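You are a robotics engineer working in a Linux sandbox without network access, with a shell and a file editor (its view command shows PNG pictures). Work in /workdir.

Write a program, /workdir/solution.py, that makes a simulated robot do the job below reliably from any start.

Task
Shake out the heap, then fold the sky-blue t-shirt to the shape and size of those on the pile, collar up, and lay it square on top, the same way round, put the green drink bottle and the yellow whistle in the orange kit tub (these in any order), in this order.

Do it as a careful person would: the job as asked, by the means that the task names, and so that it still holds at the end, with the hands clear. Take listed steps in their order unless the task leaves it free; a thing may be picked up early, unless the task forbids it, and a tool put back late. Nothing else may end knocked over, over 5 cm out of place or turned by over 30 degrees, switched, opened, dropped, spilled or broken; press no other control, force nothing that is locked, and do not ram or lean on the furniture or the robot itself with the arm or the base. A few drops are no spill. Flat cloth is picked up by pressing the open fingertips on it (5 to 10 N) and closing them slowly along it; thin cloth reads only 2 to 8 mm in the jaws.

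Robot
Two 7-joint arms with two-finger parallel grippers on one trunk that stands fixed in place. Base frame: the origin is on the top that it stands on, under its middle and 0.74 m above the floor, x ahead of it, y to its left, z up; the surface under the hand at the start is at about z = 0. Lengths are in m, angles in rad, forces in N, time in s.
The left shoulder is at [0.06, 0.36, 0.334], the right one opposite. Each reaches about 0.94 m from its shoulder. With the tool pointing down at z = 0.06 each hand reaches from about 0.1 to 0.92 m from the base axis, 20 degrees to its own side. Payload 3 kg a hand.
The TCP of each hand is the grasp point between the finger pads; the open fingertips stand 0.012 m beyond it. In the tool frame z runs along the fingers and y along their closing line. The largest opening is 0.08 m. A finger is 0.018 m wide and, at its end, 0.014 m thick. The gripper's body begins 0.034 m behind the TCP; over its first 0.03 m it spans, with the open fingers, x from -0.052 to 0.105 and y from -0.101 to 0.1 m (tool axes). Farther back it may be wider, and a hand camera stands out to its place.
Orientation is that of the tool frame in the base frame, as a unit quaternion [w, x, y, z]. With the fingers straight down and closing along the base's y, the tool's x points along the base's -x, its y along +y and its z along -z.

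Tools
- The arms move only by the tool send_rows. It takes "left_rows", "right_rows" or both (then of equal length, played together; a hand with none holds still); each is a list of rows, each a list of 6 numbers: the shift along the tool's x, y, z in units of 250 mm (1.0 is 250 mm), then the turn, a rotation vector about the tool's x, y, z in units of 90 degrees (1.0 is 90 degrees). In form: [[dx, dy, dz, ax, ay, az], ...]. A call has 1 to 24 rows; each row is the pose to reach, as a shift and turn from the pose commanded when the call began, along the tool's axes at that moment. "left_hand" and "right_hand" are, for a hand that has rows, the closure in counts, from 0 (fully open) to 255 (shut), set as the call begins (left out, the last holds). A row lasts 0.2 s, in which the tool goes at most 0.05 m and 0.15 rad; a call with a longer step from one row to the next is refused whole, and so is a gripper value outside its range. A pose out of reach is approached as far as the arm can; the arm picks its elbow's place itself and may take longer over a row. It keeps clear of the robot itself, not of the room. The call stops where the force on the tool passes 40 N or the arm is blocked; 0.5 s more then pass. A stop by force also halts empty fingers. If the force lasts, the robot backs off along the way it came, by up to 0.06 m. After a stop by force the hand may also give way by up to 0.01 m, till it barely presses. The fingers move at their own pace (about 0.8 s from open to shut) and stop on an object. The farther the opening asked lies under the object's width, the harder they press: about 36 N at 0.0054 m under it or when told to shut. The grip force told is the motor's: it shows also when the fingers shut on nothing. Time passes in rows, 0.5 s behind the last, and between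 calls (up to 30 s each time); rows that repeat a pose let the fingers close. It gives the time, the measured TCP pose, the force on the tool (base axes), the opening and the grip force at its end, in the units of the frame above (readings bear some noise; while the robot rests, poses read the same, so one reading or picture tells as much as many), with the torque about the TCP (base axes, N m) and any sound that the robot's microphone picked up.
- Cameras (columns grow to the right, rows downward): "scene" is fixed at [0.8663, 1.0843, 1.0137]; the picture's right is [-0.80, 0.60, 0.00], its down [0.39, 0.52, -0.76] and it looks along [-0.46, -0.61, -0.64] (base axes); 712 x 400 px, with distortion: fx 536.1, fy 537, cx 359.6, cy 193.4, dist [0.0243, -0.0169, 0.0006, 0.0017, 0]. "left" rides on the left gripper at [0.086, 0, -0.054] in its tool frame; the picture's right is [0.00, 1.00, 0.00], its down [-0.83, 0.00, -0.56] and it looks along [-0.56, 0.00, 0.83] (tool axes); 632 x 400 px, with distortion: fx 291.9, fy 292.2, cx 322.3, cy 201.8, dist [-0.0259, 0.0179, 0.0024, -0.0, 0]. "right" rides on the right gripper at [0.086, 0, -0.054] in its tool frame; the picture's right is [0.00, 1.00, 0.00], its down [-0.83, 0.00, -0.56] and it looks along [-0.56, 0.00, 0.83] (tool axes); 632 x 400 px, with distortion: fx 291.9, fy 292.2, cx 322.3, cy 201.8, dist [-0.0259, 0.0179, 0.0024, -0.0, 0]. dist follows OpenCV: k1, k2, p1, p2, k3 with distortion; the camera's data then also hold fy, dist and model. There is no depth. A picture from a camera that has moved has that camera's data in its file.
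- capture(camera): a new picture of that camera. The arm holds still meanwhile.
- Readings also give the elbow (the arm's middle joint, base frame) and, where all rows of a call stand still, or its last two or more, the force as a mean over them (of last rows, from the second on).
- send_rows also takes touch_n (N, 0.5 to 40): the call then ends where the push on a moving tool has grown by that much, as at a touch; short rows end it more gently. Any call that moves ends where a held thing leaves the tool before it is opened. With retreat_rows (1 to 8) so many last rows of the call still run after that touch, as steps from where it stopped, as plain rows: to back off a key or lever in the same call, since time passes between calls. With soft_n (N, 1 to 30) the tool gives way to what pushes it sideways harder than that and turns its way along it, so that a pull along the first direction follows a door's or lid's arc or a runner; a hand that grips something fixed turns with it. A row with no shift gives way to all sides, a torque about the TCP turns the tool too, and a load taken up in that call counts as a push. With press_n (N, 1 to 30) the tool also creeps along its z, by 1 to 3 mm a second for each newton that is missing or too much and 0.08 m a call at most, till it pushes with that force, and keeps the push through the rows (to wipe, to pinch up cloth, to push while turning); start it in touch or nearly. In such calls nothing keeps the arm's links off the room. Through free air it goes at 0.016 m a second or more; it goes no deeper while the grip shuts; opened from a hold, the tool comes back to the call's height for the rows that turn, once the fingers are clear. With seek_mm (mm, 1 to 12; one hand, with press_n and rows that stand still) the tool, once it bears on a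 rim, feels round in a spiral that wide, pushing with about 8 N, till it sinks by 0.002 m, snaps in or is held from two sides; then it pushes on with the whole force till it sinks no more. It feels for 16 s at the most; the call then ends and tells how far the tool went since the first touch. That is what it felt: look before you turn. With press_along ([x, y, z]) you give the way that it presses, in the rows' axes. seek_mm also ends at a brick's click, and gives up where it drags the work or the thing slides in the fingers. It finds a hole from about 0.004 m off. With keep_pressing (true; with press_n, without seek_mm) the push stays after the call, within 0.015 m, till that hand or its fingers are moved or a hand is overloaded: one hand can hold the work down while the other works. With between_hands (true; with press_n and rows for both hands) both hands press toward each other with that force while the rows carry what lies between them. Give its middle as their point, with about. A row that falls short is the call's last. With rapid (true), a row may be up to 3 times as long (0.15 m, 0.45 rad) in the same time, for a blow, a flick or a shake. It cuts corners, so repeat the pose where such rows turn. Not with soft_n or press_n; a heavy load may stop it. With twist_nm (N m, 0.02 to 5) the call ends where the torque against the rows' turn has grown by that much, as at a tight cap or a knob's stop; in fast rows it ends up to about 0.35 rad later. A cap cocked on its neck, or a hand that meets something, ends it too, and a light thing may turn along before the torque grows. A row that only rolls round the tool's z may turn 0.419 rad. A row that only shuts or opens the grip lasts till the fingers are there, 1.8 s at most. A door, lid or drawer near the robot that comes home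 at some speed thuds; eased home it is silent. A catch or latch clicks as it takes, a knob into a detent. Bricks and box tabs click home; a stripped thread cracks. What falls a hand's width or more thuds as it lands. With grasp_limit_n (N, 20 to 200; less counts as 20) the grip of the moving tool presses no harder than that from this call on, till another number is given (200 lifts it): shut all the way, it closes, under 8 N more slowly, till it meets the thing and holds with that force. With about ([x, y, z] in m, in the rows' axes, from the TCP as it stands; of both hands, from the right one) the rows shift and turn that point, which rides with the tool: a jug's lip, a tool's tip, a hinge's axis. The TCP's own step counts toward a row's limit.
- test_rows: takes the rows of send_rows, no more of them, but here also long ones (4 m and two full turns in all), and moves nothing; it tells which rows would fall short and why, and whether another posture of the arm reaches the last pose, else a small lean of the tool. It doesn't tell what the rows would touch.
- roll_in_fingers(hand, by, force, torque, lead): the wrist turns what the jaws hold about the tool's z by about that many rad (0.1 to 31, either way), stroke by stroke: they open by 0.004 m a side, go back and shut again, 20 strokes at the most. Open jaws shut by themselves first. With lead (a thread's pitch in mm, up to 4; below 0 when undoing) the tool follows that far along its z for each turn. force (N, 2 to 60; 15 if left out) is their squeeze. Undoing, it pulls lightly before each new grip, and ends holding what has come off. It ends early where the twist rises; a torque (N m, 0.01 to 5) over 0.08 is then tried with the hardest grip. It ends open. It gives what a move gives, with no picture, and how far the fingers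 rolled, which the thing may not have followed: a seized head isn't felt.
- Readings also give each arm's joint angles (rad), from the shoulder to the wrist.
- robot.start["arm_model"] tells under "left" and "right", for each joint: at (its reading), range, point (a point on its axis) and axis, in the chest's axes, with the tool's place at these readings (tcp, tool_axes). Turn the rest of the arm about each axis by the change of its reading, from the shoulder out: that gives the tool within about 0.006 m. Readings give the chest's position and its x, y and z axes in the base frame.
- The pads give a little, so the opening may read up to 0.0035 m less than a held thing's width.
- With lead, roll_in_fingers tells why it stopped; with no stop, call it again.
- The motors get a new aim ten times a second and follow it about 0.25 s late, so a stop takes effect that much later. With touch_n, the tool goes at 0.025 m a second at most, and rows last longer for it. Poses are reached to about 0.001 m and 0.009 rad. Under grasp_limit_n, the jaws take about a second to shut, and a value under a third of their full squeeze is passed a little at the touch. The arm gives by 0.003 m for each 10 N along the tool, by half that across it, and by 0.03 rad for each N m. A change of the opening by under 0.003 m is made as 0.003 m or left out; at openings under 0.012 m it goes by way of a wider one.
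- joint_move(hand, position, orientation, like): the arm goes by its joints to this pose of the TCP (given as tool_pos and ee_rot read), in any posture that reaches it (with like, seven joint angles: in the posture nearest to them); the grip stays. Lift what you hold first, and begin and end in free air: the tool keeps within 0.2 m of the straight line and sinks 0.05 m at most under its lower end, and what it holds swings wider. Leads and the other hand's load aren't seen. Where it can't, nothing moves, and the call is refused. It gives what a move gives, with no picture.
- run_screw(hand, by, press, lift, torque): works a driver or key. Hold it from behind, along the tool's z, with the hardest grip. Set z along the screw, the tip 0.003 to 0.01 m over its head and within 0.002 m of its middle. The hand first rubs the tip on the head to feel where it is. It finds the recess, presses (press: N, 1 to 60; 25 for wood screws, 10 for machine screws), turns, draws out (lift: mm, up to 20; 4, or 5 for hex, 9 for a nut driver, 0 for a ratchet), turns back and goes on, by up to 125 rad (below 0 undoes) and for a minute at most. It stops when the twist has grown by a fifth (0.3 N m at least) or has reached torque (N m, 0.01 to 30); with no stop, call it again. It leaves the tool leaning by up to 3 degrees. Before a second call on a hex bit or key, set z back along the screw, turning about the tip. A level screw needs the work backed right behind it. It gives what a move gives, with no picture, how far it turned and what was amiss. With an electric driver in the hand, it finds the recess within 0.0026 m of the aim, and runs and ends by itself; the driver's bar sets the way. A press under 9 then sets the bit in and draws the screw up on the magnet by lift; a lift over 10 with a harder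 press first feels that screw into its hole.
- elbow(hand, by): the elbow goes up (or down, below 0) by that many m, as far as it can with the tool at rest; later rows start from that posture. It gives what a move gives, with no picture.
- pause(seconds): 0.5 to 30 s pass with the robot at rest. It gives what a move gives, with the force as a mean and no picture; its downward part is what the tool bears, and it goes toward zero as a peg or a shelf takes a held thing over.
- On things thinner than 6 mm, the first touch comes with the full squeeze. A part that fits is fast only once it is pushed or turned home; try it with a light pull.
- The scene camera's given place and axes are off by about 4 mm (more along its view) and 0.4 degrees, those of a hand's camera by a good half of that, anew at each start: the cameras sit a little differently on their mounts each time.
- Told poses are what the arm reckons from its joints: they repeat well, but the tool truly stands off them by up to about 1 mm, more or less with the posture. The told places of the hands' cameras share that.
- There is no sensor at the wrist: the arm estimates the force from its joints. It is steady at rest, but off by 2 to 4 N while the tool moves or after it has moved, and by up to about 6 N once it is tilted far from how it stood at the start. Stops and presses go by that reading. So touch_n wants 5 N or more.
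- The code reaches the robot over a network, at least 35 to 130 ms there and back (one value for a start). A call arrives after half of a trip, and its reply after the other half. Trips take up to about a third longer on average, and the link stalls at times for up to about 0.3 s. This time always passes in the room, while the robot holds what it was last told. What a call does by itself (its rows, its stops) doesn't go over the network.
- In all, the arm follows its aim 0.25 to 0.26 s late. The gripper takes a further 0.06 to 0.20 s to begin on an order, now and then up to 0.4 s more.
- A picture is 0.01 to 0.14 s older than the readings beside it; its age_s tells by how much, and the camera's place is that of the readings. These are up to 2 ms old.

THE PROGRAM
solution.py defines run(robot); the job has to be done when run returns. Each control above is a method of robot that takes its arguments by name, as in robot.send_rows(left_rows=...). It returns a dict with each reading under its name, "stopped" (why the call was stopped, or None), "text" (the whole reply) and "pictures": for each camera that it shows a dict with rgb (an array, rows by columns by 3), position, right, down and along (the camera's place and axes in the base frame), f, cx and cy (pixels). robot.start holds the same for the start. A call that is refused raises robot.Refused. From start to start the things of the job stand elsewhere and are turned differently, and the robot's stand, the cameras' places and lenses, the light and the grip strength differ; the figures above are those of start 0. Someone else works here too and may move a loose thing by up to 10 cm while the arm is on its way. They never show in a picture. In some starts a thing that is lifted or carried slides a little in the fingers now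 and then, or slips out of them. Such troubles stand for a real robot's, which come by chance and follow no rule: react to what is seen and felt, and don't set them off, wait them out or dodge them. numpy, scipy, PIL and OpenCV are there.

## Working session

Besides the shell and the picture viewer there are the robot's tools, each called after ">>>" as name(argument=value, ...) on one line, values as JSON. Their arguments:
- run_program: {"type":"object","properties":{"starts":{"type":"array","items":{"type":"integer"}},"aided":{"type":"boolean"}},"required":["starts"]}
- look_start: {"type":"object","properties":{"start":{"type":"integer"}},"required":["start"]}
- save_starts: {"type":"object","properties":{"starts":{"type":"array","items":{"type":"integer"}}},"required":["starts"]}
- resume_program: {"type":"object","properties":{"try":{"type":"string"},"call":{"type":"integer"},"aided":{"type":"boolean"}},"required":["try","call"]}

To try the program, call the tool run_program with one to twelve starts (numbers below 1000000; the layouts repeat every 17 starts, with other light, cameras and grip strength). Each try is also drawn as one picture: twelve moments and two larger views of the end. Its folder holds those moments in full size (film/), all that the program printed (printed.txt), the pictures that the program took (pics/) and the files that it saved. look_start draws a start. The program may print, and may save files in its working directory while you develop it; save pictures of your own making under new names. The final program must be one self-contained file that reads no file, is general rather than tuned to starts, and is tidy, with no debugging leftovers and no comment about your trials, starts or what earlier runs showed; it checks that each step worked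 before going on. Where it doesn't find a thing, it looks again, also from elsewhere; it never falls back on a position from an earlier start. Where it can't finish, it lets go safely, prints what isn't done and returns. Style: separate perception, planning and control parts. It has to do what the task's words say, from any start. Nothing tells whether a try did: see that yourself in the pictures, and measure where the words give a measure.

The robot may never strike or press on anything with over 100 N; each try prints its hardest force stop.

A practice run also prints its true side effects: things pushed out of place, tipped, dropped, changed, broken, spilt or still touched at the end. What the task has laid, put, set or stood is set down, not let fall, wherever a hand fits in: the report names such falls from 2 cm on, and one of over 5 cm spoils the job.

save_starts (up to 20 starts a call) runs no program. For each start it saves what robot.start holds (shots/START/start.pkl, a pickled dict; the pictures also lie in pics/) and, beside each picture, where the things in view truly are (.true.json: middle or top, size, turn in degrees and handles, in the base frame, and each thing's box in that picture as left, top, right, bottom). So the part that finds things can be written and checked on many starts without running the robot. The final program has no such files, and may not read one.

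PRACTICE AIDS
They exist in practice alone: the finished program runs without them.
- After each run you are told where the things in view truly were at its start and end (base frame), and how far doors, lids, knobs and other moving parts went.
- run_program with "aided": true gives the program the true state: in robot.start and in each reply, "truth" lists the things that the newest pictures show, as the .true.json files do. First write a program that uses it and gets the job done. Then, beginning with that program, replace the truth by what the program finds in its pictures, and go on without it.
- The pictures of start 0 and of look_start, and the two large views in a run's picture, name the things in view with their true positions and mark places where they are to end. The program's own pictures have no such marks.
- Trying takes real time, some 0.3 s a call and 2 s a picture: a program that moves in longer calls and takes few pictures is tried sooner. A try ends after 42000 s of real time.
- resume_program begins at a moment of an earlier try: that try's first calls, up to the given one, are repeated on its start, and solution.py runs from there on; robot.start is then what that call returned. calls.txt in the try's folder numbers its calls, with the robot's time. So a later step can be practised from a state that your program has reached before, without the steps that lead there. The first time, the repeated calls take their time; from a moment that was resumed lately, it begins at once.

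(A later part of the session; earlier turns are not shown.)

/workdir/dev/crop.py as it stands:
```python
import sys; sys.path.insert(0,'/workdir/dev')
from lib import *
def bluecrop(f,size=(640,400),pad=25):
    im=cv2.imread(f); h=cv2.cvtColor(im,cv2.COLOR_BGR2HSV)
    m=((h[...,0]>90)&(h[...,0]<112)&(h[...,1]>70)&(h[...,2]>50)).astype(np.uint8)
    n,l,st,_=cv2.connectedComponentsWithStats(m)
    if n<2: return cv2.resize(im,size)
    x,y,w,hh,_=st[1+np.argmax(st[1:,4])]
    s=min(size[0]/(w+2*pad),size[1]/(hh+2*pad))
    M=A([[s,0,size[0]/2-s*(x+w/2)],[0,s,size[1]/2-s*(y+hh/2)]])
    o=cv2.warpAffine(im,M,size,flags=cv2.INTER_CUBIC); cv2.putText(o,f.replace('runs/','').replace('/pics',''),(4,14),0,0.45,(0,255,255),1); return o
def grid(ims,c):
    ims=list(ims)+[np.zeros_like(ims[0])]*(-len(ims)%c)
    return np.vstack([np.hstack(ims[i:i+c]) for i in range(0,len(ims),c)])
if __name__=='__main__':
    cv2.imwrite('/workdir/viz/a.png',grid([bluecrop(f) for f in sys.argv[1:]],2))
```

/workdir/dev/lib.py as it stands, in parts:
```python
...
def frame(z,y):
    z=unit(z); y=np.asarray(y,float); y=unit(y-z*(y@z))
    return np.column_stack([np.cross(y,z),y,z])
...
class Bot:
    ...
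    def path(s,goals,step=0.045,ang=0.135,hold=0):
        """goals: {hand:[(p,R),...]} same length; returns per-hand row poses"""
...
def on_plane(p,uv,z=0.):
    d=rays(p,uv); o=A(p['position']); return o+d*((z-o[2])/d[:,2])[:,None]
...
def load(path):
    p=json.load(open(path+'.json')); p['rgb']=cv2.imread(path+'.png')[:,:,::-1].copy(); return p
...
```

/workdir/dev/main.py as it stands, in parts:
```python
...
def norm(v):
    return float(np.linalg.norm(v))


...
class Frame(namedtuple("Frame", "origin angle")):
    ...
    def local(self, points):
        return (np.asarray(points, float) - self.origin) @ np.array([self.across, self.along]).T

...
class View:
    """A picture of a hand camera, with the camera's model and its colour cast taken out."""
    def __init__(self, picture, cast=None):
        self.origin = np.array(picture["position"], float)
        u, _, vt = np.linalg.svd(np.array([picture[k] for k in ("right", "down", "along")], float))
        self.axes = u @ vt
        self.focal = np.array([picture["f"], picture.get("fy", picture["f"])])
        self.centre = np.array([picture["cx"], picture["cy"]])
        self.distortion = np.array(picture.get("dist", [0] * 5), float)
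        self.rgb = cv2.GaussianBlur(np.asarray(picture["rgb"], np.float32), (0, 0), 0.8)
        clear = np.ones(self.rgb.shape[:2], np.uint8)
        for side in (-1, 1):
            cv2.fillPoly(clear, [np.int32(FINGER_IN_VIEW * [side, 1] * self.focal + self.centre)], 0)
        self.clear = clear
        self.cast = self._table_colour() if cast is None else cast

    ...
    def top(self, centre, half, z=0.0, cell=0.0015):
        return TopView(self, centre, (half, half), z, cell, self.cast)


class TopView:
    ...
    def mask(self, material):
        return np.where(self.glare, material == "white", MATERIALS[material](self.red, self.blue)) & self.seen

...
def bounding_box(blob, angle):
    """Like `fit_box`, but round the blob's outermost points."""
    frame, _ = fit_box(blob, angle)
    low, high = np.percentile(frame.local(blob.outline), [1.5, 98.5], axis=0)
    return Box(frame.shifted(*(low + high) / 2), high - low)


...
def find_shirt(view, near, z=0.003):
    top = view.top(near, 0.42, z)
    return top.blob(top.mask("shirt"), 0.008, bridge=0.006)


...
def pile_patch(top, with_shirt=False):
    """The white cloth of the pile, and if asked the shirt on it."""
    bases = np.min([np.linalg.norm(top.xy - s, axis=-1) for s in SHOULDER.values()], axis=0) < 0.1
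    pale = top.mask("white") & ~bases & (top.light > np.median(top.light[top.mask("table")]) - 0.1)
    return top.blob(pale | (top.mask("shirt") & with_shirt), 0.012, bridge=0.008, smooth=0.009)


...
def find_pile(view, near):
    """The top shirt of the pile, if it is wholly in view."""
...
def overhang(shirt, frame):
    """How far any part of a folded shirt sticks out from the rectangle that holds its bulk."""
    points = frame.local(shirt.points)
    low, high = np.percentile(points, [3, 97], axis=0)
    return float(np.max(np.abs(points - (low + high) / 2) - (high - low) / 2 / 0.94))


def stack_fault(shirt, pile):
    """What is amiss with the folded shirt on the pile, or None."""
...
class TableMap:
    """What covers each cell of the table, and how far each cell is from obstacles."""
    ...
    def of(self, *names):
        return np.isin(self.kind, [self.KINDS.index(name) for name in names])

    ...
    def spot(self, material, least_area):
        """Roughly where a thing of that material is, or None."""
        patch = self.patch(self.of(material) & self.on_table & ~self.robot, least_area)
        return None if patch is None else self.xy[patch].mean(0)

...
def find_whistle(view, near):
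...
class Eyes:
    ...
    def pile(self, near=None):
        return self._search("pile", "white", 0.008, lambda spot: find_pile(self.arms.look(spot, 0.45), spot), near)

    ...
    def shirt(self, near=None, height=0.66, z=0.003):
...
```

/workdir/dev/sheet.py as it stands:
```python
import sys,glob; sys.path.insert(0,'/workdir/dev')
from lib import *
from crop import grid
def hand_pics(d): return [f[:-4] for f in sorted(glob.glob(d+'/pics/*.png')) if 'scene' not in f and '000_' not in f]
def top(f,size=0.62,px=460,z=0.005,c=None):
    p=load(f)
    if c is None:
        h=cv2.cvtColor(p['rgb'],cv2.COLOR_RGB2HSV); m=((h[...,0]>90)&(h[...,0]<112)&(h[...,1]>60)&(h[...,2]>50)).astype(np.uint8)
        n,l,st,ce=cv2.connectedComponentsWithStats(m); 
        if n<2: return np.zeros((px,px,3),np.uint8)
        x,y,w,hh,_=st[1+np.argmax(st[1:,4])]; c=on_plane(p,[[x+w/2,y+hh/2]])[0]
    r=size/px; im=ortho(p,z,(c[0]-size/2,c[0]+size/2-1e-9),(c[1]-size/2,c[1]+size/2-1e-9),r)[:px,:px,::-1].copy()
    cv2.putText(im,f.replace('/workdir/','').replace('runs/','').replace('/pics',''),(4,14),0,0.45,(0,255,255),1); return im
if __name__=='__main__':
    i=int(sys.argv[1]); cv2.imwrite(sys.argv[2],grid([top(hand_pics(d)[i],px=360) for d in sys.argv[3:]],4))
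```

View /workdir/runs/020_start1003/film.png

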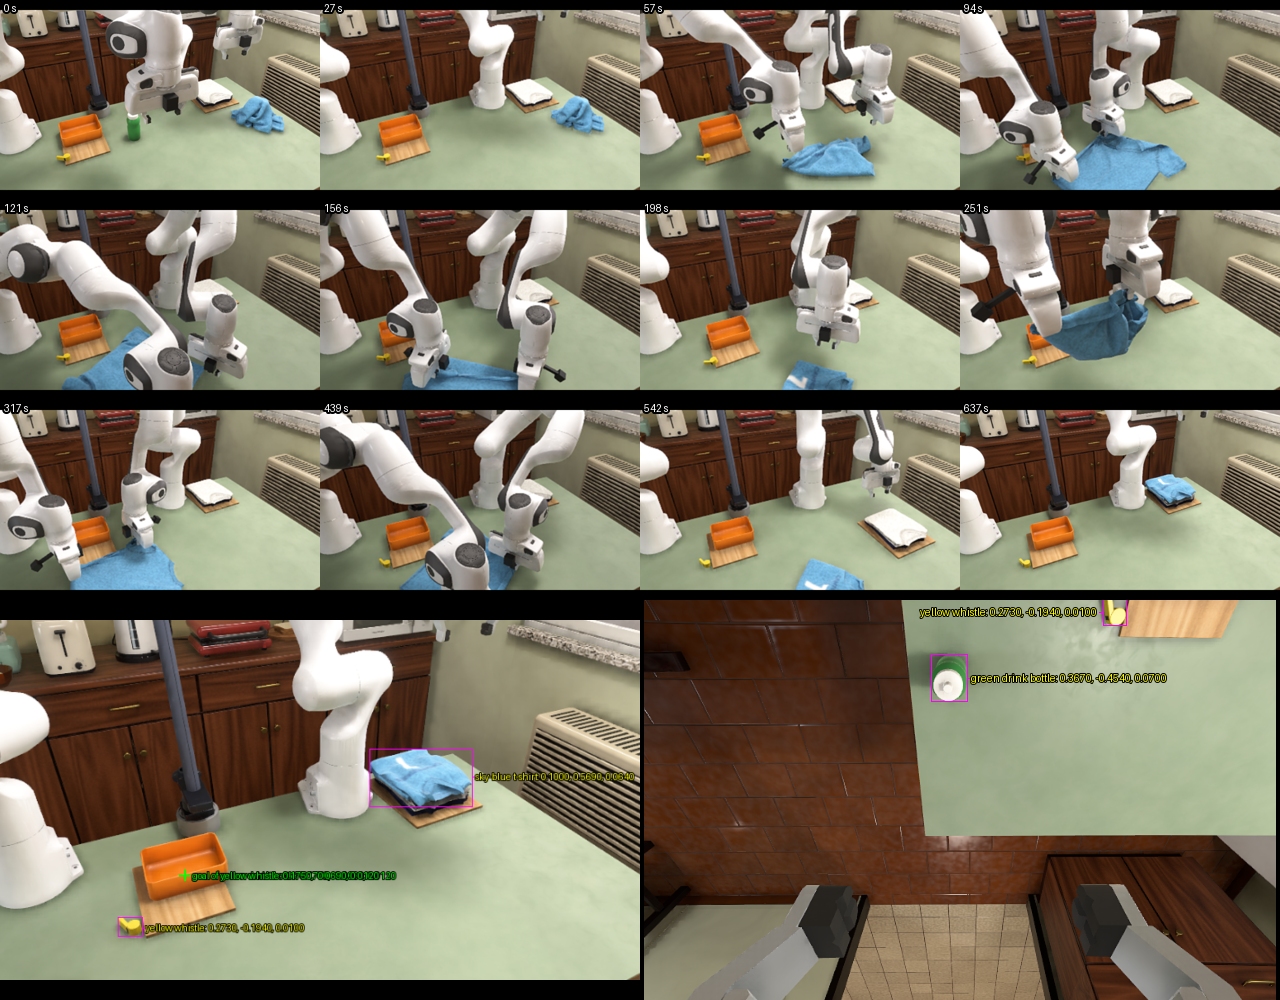

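View /workdir/runs/020_start1006/film.png

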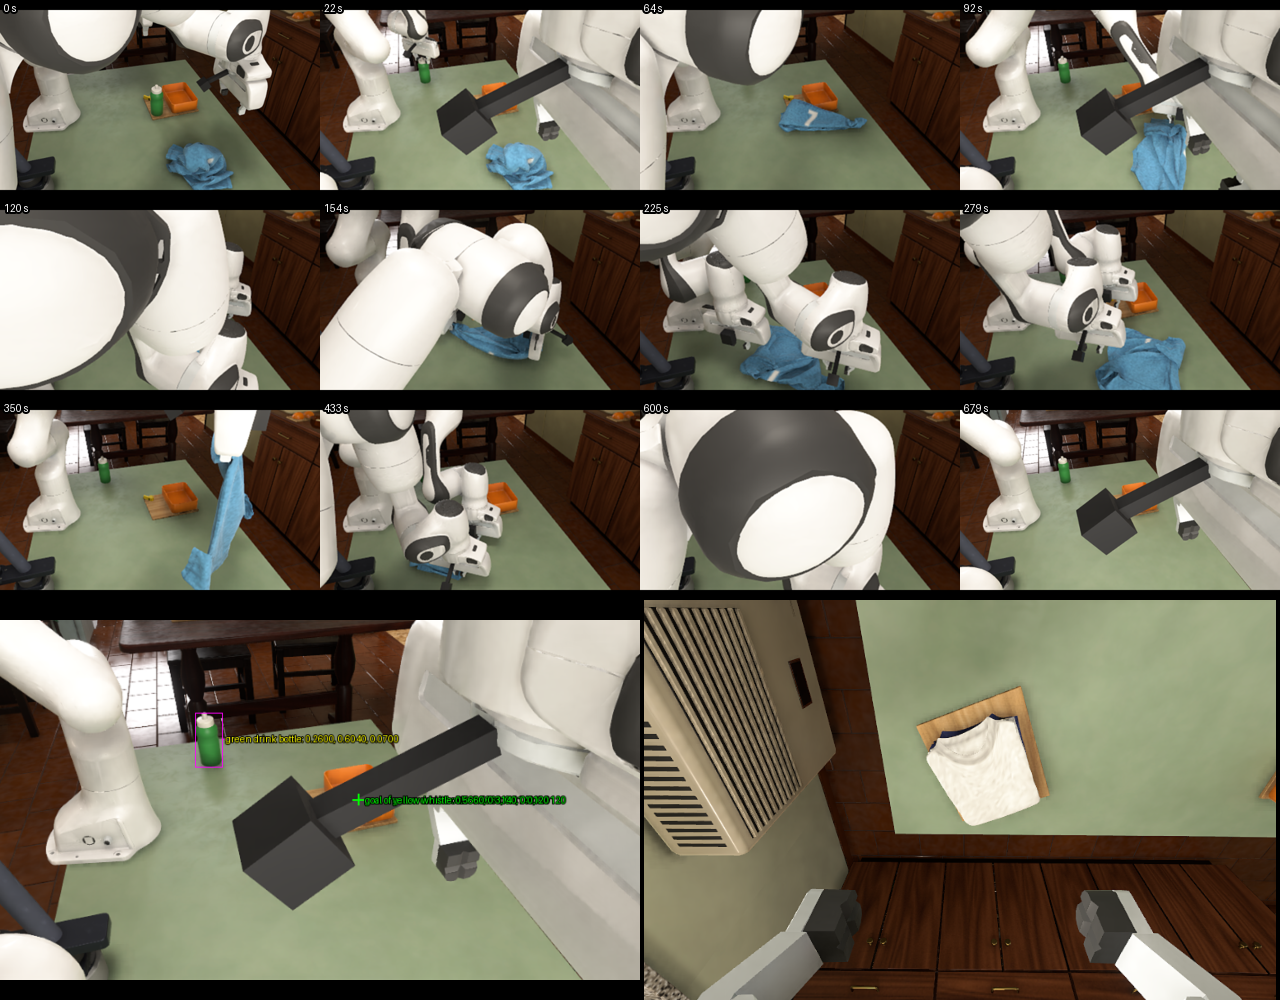

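View /workdir/runs/020_start1007/film.png

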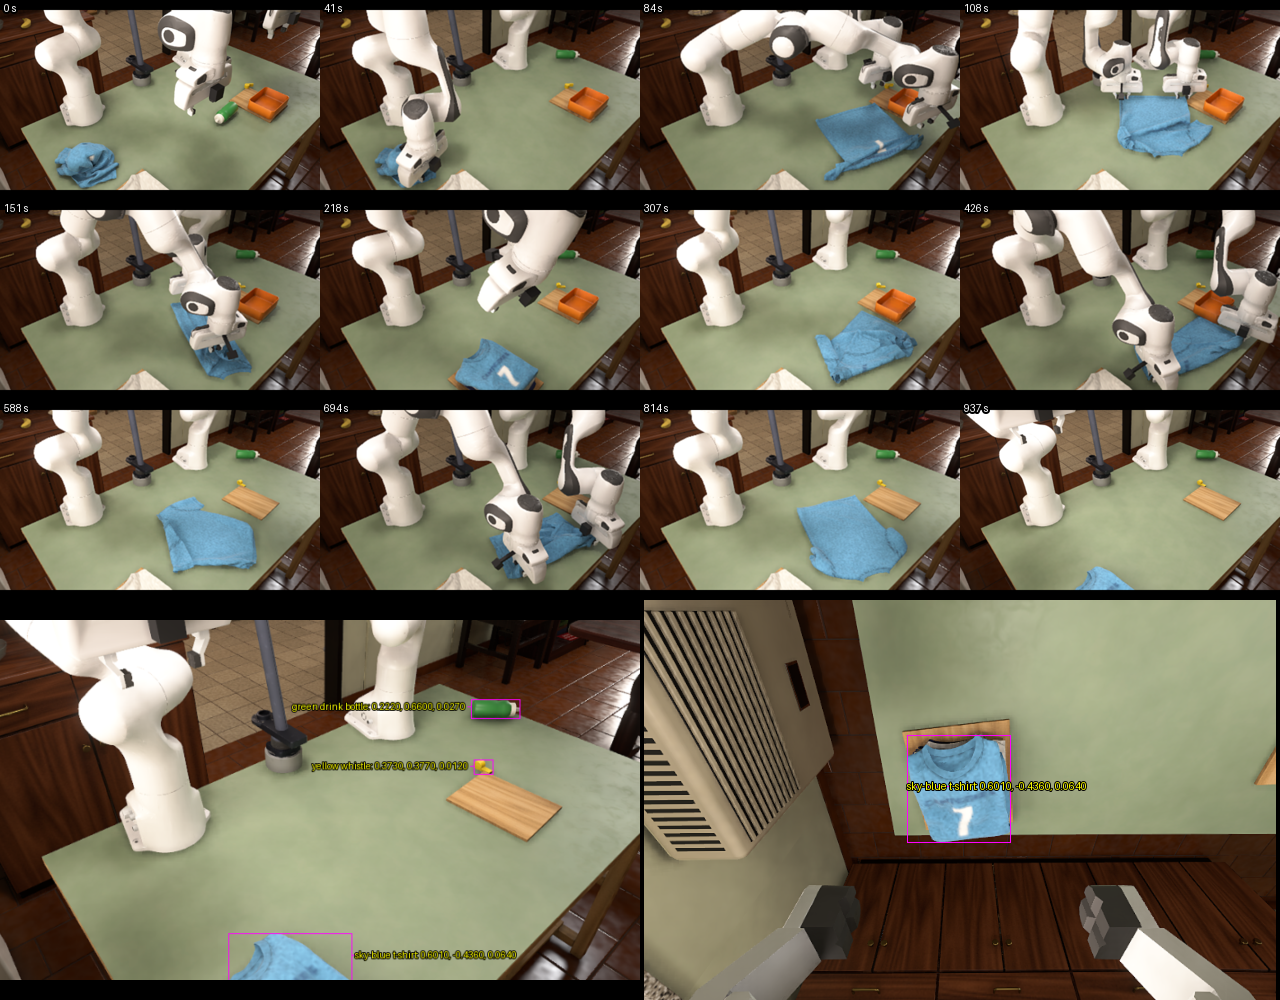

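View /workdir/runs/020_start1011/film.png

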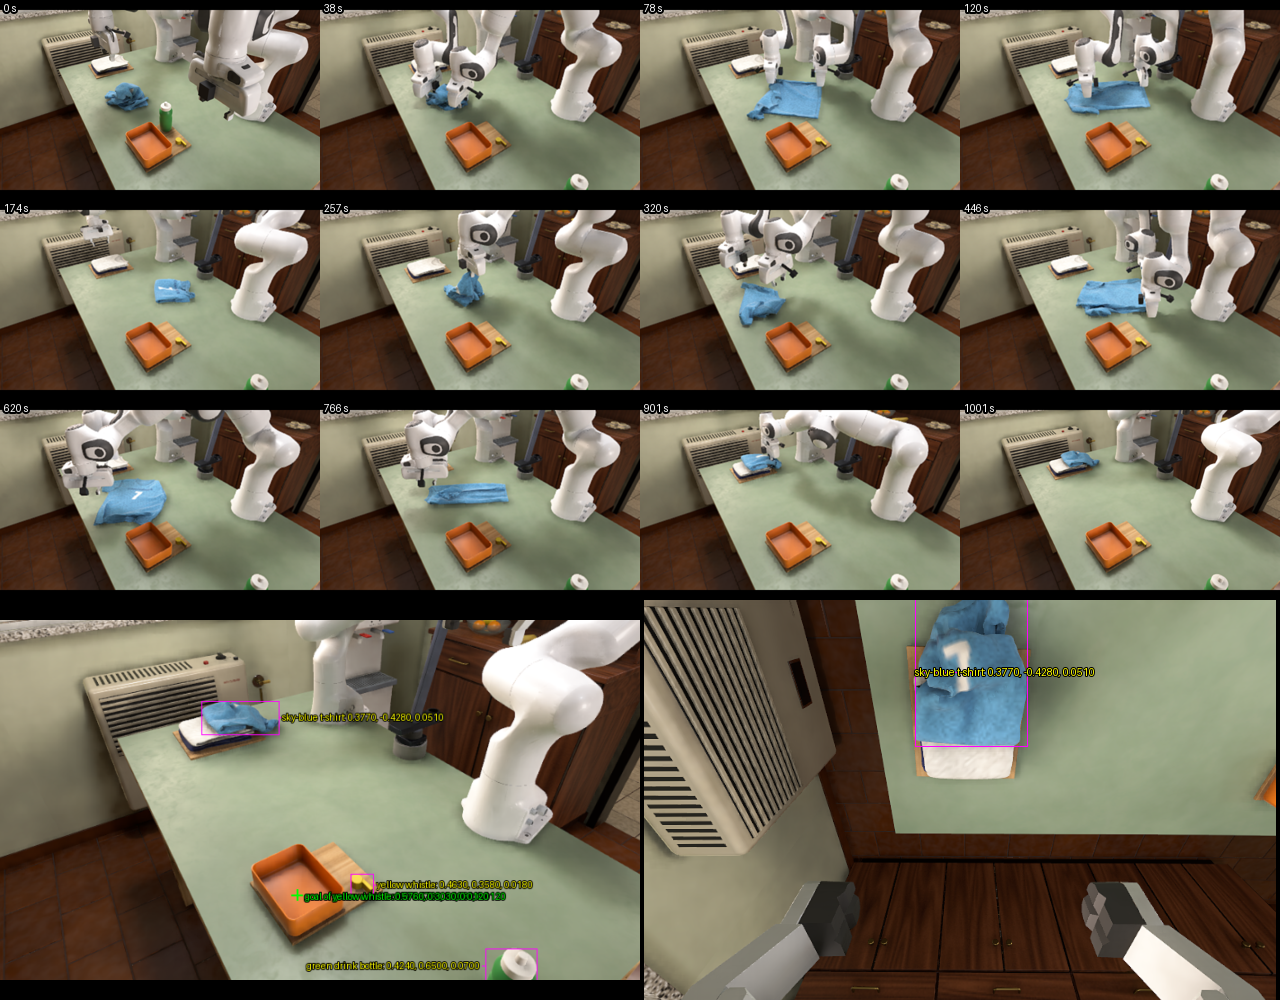

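```bash
cd /workdir; cat > dev/useq.py <<'EOF'
"""Unaided runs: the pictures taken to look at the shirt. python3 useq.py OUT COLS PX SIZE run_startK[:a-b] ..."""
import sys,glob,re,os; sys.path.insert(0,'/workdir/dev')
from sheet import *
def blue(p):
    h=cv2.cvtColor(p['rgb'],cv2.COLOR_RGB2HSV); m=((h[...,0]>90)&(h[...,0]<112)&(h[...,1]>60)&(h[...,2]>50)).astype(np.uint8)
    n,l,st,ce=cv2.connectedComponentsWithStats(m)
    if n<2: return None
    k=1+np.argmax(st[1:,4]); return (ce[k],st[k]) if st[k,4]>1500 else None
def looks(d):
    calls=[l.split() for l in open(d+'/calls.txt')]; caps=[(int(c[0]),float(c[1])) for c in calls if c[3]=='capture']; out=[]
    for (n,t),f in zip(caps,hand_pics(d)):
        p=load(f); b=blue(p)
        if b is None or abs(p['position'][2]-0.62)<0.005: continue
        if abs(b[0][0]-320)<110: out.append((n,t,f,p['position'][2]))
    return out
def tile(n,t,f,z,size,px):
    im=top(f,size,px); im[:18]=0; cv2.putText(im,f"{f.split('start')[1].split('/')[0]} c{n} {t:.0f}s {os.path.basename(f)[:5]}",(3,13),0,0.42,(0,255,255),1); return im
if __name__=='__main__':
    cols,px,size=int(sys.argv[2]),int(sys.argv[3]),float(sys.argv[4]); ims=[]
    for a in sys.argv[5:]:
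        d,_,r=a.partition(':'); L=looks('/workdir/runs/'+d)
        if r=='low': L=[l for l in L[1:] if l[3]<0.5]
        elif r: lo,hi=map(int,r.split('-')); L=[l for l in L if lo<=l[0]<=hi]
        ims+=[tile(*l,size,px) for l in L]
        while len(ims)%cols: ims.append(ims[0]*0)
    cv2.imwrite(sys.argv[1],grid(ims,cols))
EOF
cat > dev/uverd.py <<'EOF'
"""Unaided runs: replay the stack verdicts."""
import sys; sys.path.insert(0,'/workdir/dev')
from useq import *
import main as M
ims=[]
for d in sorted(sum((glob.glob(f'/workdir/runs/{r}*') for r in sys.argv[1:]),[])):
    calls=[l.split() for l in open(d+'/calls.txt')]; caps=[(int(c[0]),float(c[1])) for c in calls if c[3]=='capture']; casts={}; pile=None; seq=[]
    for (n,t),f in zip(caps,hand_pics(d)):
        p=load(f); h=f.split('_')[-1]; v=M.View(p,casts.get(h)); casts[h]=v.cast; z=p['position'][2]
        c=on_plane(p,[[322,175]])[0][:2]
        if abs(z-0.45)<0.01:
            b=blue(p)
            if b is None or abs(b[0][0]-320)>90:
                r=M.find_pile(v,c)
                if r is not None and M.norm(r.frame.origin-c)<0.12: pile=r; seq=['pile']
            elif seq==['pile','pack'] or seq==['pile','pack','pack']:
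                s=M.find_shirt(v,pile.frame.origin,M.PILE_TOP+0.012); seq=[]
                e=np.percentile(pile.frame.local(s.outline),[1.5,98.5],axis=0); box=M.bounding_box(s,pile.frame.angle)
                print(d[-4:],n,'edges',np.round(1000*(e-[-pile.size/2,pile.size/2])).ravel(),'size',np.round(1000*(box.size-pile.size)),'pile',np.round(1000*pile.size),'over %.0f'%(1000*M.overhang(s,box.frame)),M.stack_fault(s,pile))
                ims+=[tile(*pack,0.36,260),tile(n,t,f,z,0.36,260)]
        elif abs(z-0.42)<0.01 and seq and blue(p) is not None and abs(blue(p)[0][0]-320)<90: seq.append('pack'); pack=(n,t,f,z)
while len(ims)%6: ims.append(ims[0]*0)
cv2.imwrite('/workdir/viz/a.png',grid(ims,6))
EOF
python3 dev/uverd.py 020
```

```text
1000 86 edges [-2.  5. -4.  2.] size [-2. -2.] pile [186. 224.] over 16 a part of it sticks out
1000 235 edges [11. -5. 10. -3.] size [-3.  0.] pile [186. 225.] over 13 None
1001 110 edges [ -4. -16.  -9.   2.] size [-7. 17.] pile [186. 210.] over 12 None
1002 86 edges [  4. -14.   7.  -7.] size [-1.  8.] pile [188. 226.] over 11 None
1003 270 edges [-6. -2.  8.  1.] size [14.  3.] pile [185. 224.] over 14 None
1004 91 edges [-3. 12.  2.  2.] size [  4. -10.] pile [189. 228.] over 9 its front is not on top
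1004 369 edges [-6. 11. -1.  3.] size [ 5. -8.] pile [190. 228.] over 10 None
1005 113 edges [5. 1. 4. 0.] size [-2. -1.] pile [187. 225.] over 13 None
1006 200 edges [-12.   2.  11.   3.] size [23.  2.] pile [186. 225.] over 12 it is not of the pile's size
1007 105 edges [ 5. -6.  9. -3.] size [4. 3.] pile [187. 226.] over 16 a part of it sticks out
1007 393 edges [ 5.  1.  3. -2.] size [-4. -3.] pile [187. 226.] over 14 None
1008 84 edges [-1.  1. -6.  1.] size [-5.  1.] pile [188. 227.] over 14 None
1009 101 edges [ 1.  2. 10.  2.] size [ 7. -3.] pile [188. 227.] over 12 None
1010 88 edges [  1. -12.   7.  -3.] size [6. 9.] pile [189. 229.] over 12 None
1011 99 edges [-2. -6. 10. -2.] size [10.  3.] pile [189. 227.] over 15 a part of it sticks out
1011 359 edges [ 2. -1. 10.  2.] size [7. 2.] pile [189. 226.] over 15 a part of it sticks out
```

View /workdir/viz/a.png

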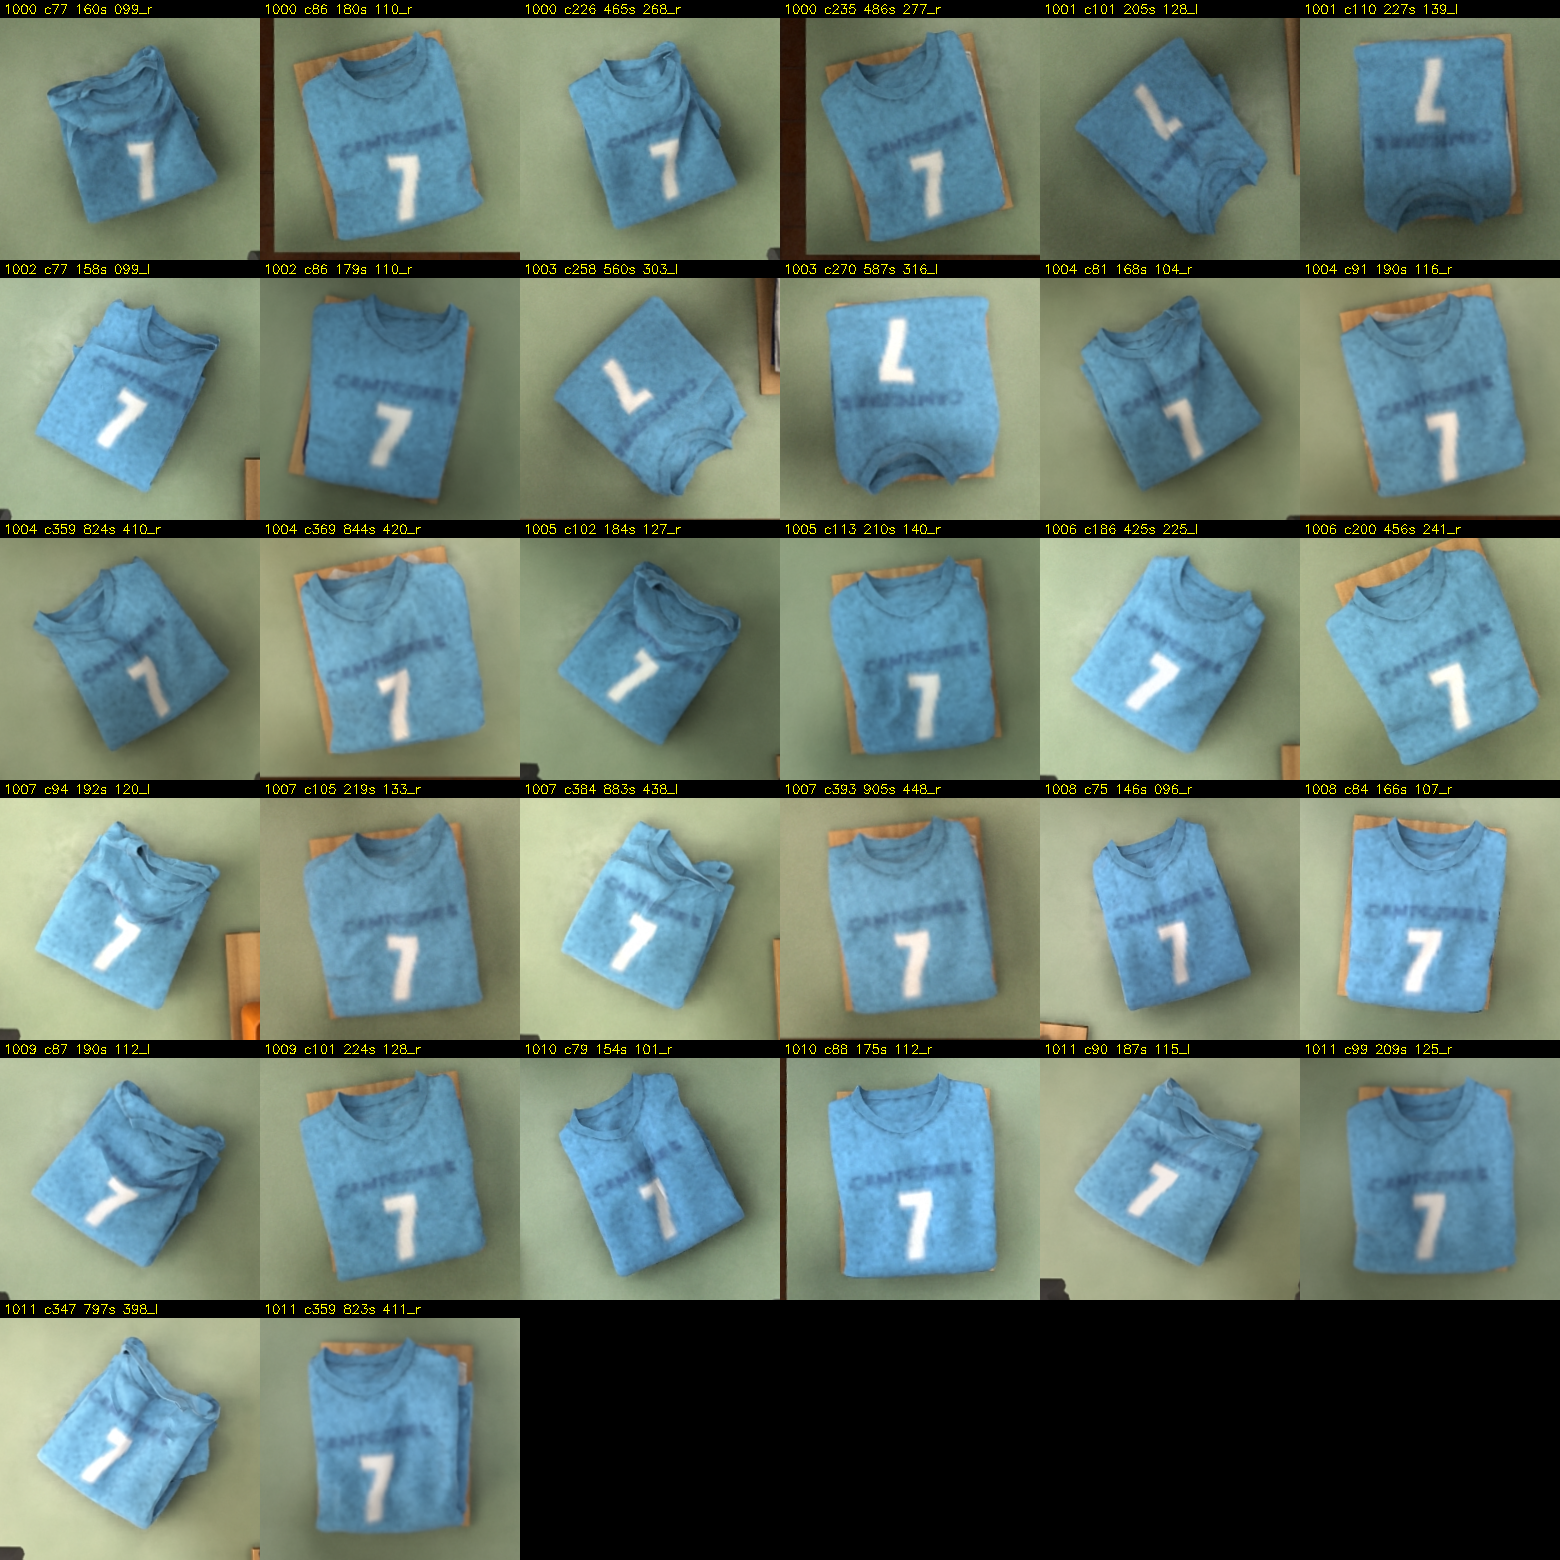

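```bash
cd /workdir; python3 dev/useq.py viz/a.png 8 195 0.75 020_start1006 020_start1007:106-330; python3 - <<'EOF'
import sys; sys.path.insert(0,'/workdir/dev')
from useq import *
import main as M
for s in (1000,1004,1007,1008,1011):
    d=f'/workdir/runs/020_start{s}'; casts={}
    for f in hand_pics(d)[:24]:
        p=load(f); h=f.split('_')[-1]; v=M.View(p,casts.get(h)); casts[h]=v.cast
        if abs(p['position'][2]-0.45)<0.01:
            c=on_plane(p,[[322,175]])[0][:2]; r=M.find_pile(v,c)
            if r is not None and M.norm(r.frame.origin-c)<.12:
                b=M.pile_patch(v.top(c,0.24,M.PILE_TOP-0.012)); pts=r.frame.local(b.points); lo,hi=np.percentile(pts,[3,97],axis=0); m=(lo+hi)/2; hf=(hi-lo)/2/.94
                print(s,'pile overhang low/high',np.round(1000*(m-hf-pts.min(0))),np.round(1000*(pts.max(0)-m-hf))); break
d='/workdir/runs/020_start1004'; v0=M.View(load([f for f in hand_pics(d) if 'right' in f][0])); v=M.View(load(d+'/pics/116_right'),v0.cast)
s=M.find_shirt(v,np.array([.57,-.31]),.062); t=s.top; hole=M.ndimage.binary_opening(s.patch&~t.mask('shirt'),iterations=2)
print(hole.sum(),np.percentile(t.red[hole],[5,50,95]),np.percentile(t.blue[hole],[5,50,95]),np.median(t.light[hole]),np.median(t.light[s.patch]),np.median(t.light[t.mask('table')]),v0.cast,t.mask('table')[hole].mean())
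EOF
```

```text
1000 pile overhang low/high [3. 9.] [3. 3.]
1004 pile overhang low/high [3. 9.] [3. 3.]
1007 pile overhang low/high [3. 9.] [3. 3.]
1008 pile overhang low/high [3. 9.] [3. 2.]
1011 pile overhang low/high [2. 9.] [3. 2.]Traceback (most recent call last):
  File "<stdin>", line 15, in <module>
    return _quantile_unchecked(
        a, q, axis, out, overwrite_input, method, keepdims, weights)
    return _ureduce(a,
                    func=_quantile_ureduce_func,
    ...<5 lines>...
                    overwrite_input=overwrite_input,
                    method=method)
    r = func(a, **kwargs)
    result = _quantile(arr,
                       quantiles=q,
    ...<2 lines>...
                       out=out,
                       weights=wgt)
    slices_having_nans = np.isnan(arr[-1, ...])
                                  ~~~^^^^^^^^^
IndexError: index -1 is out of bounds for axis 0 with size 0
```

View /workdir/viz/a.png

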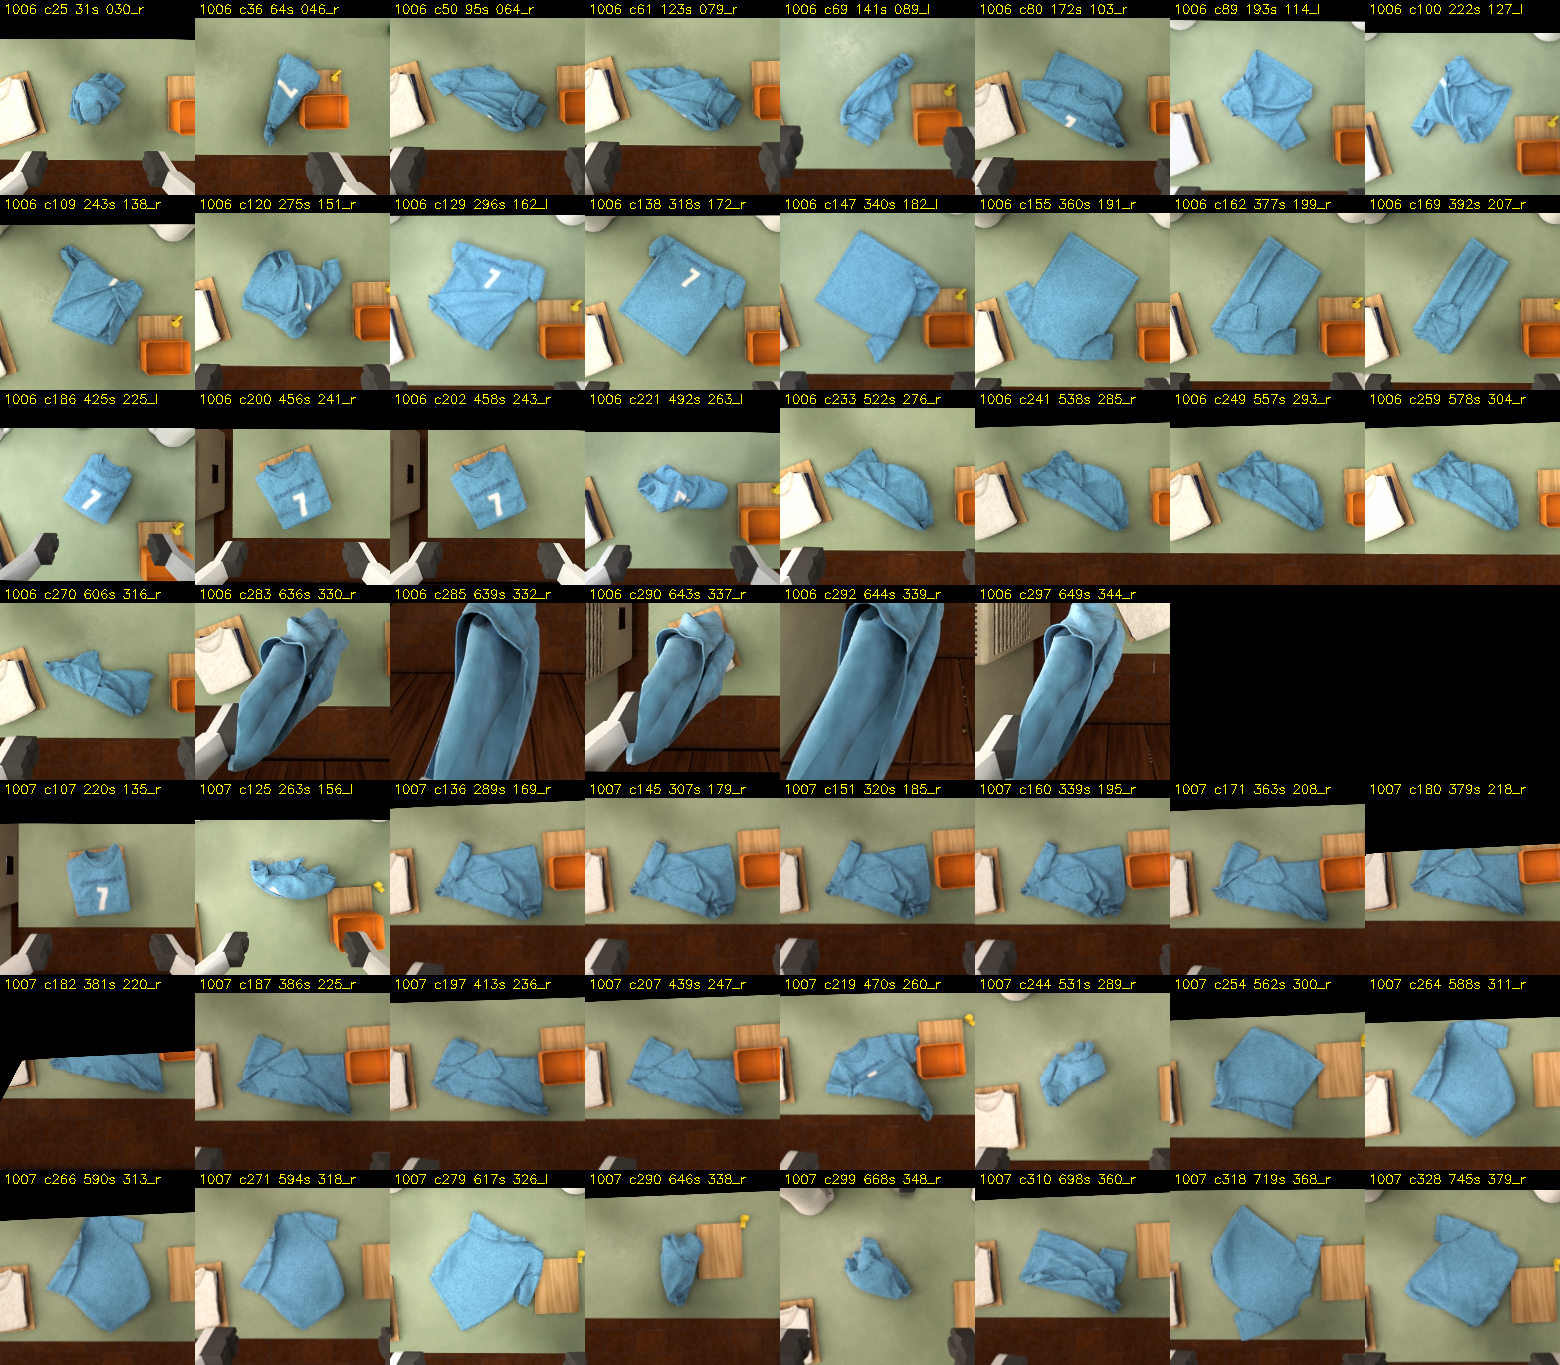

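```bash
cd /workdir; cat > dev/urep.py <<'EOF'
import sys; sys.path.insert(0,'/workdir/dev')
from useq import *
import main as M
np.set_printoptions(precision=3,suppress=True,linewidth=200)
def views(d):
    d='/workdir/runs/'+d; calls=[l.split() for l in open(d+'/calls.txt')]; caps=[int(c[0]) for c in calls if c[3]=='capture']; casts={}; out={}
    for n,f in zip(caps,hand_pics(d)):
        h=f.split('_')[-1]; v=M.View(load(f),casts.get(h)); casts[h]=v.cast; v.file=f; v.hand=h; out[n]=v
    return out
def table_at(V,n):
    s=[k for k in V if k<=n and abs(V[k].origin[2]-.62)<.005 and V[k].hand=='right' and k-1 in V]
    return M.TableMap([V[s[-1]-1],V[s[-1]]])
EOF
python3 - <<'EOF'
import sys; sys.path.insert(0,'/workdir/dev')
from urep import *
V=views('020_start1004'); v=V[91]; s=M.find_shirt(v,np.array([.57,-.31]),.062); t=s.top
br=s.patch&(t.light>np.median(t.light[s.patch])+.2)
print(br.sum(),np.percentile(t.red[br],[5,50,95]),np.percentile(t.blue[br],[5,50,95]),np.median(t.light[br]),np.median(t.light[s.patch]),v.cast,[ (m,round(t.mask(m)[br].mean(),2)) for m in M.MATERIALS])
print('shirt',np.median(t.red[s.patch]),np.median(t.blue[s.patch]))
V=views('020_start1003'); print(list(V)[-16:]); ims=[]
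for n in list(V)[-14:]:
    v=V[n]; t=v.top((.273,-.194),.06,.016,.001); y=t.mask('yellow'); c=np.linalg.norm(t.xy-[.273,-.194],axis=-1)<.008
    print(n,v.hand,v.origin,t.seen.mean().round(2),y.sum(),np.median(t.red[c]).round(2),np.median(t.blue[c]).round(2),np.exp(np.median(t.light[c])).round(),M.find_whistle(v,np.array([.273,-.194])) is not None)
T=table_at(V,400); print(T.spot('yellow',1.5e-4),T.of('yellow').sum())
EOF
```

```text
23 [-0.334 -0.322 -0.133] [0.302 0.376 0.38 ] 5.185747 4.9801545 [-0.032 -0.238] [('table', np.float64(0.0)), ('white', np.float64(0.0)), ('shirt', np.float64(1.0)), ('wood', np.float64(0.0)), ('orange', np.float64(0.0)), ('yellow', np.float64(0.0)), ('green', np.float64(0.0))]
shirt -0.3439617156982422 0.3836185932159424
[270, 276, 283, 285, 286, 288, 290, 291, 293, 294, 296, 297, 299, 300, 302, 303]
283 left [0.107 0.569 0.45 ] 0.0 0 -0.0 0.01 184.0 False
285 left [0.331 0.359 0.62 ] 1.0 1028 0.22 -0.75 154.0 True
286 right [ 0.331 -0.3    0.62 ] 1.0 127 0.09 -0.22 177.0 False
288 right [ 0.271 -0.06   0.45 ] 0.92 817 0.17 -0.79 176.0 True
290 left [0.29  0.41  0.621] 0.96 1031 0.23 -0.69 135.0 True
291 right [ 0.291 -0.25   0.62 ] 1.0 108 0.09 -0.27 184.0 False
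293 left [0.37  0.309 0.62 ] 1.0 1027 0.23 -0.86 134.0 True
294 right [ 0.371 -0.35   0.62 ] 1.0 227 0.09 -0.21 179.0 False
296 left [0.33 0.36 0.62] 1.0 1048 0.23 -0.78 135.0 True
297 right [ 0.331 -0.3    0.619] 1.0 126 0.09 -0.25 182.0 False
299 left [0.29 0.41 0.62] 0.96 1016 0.23 -0.69 134.0 True
300 right [ 0.291 -0.25   0.62 ] 1.0 103 0.09 -0.28 178.0 False
302 left [0.37 0.31 0.62] 1.0 1022 0.23 -0.86 151.0 True
303 right [ 0.371 -0.35   0.62 ] 1.0 224 0.1 -0.2 173.0 False
None 11
```

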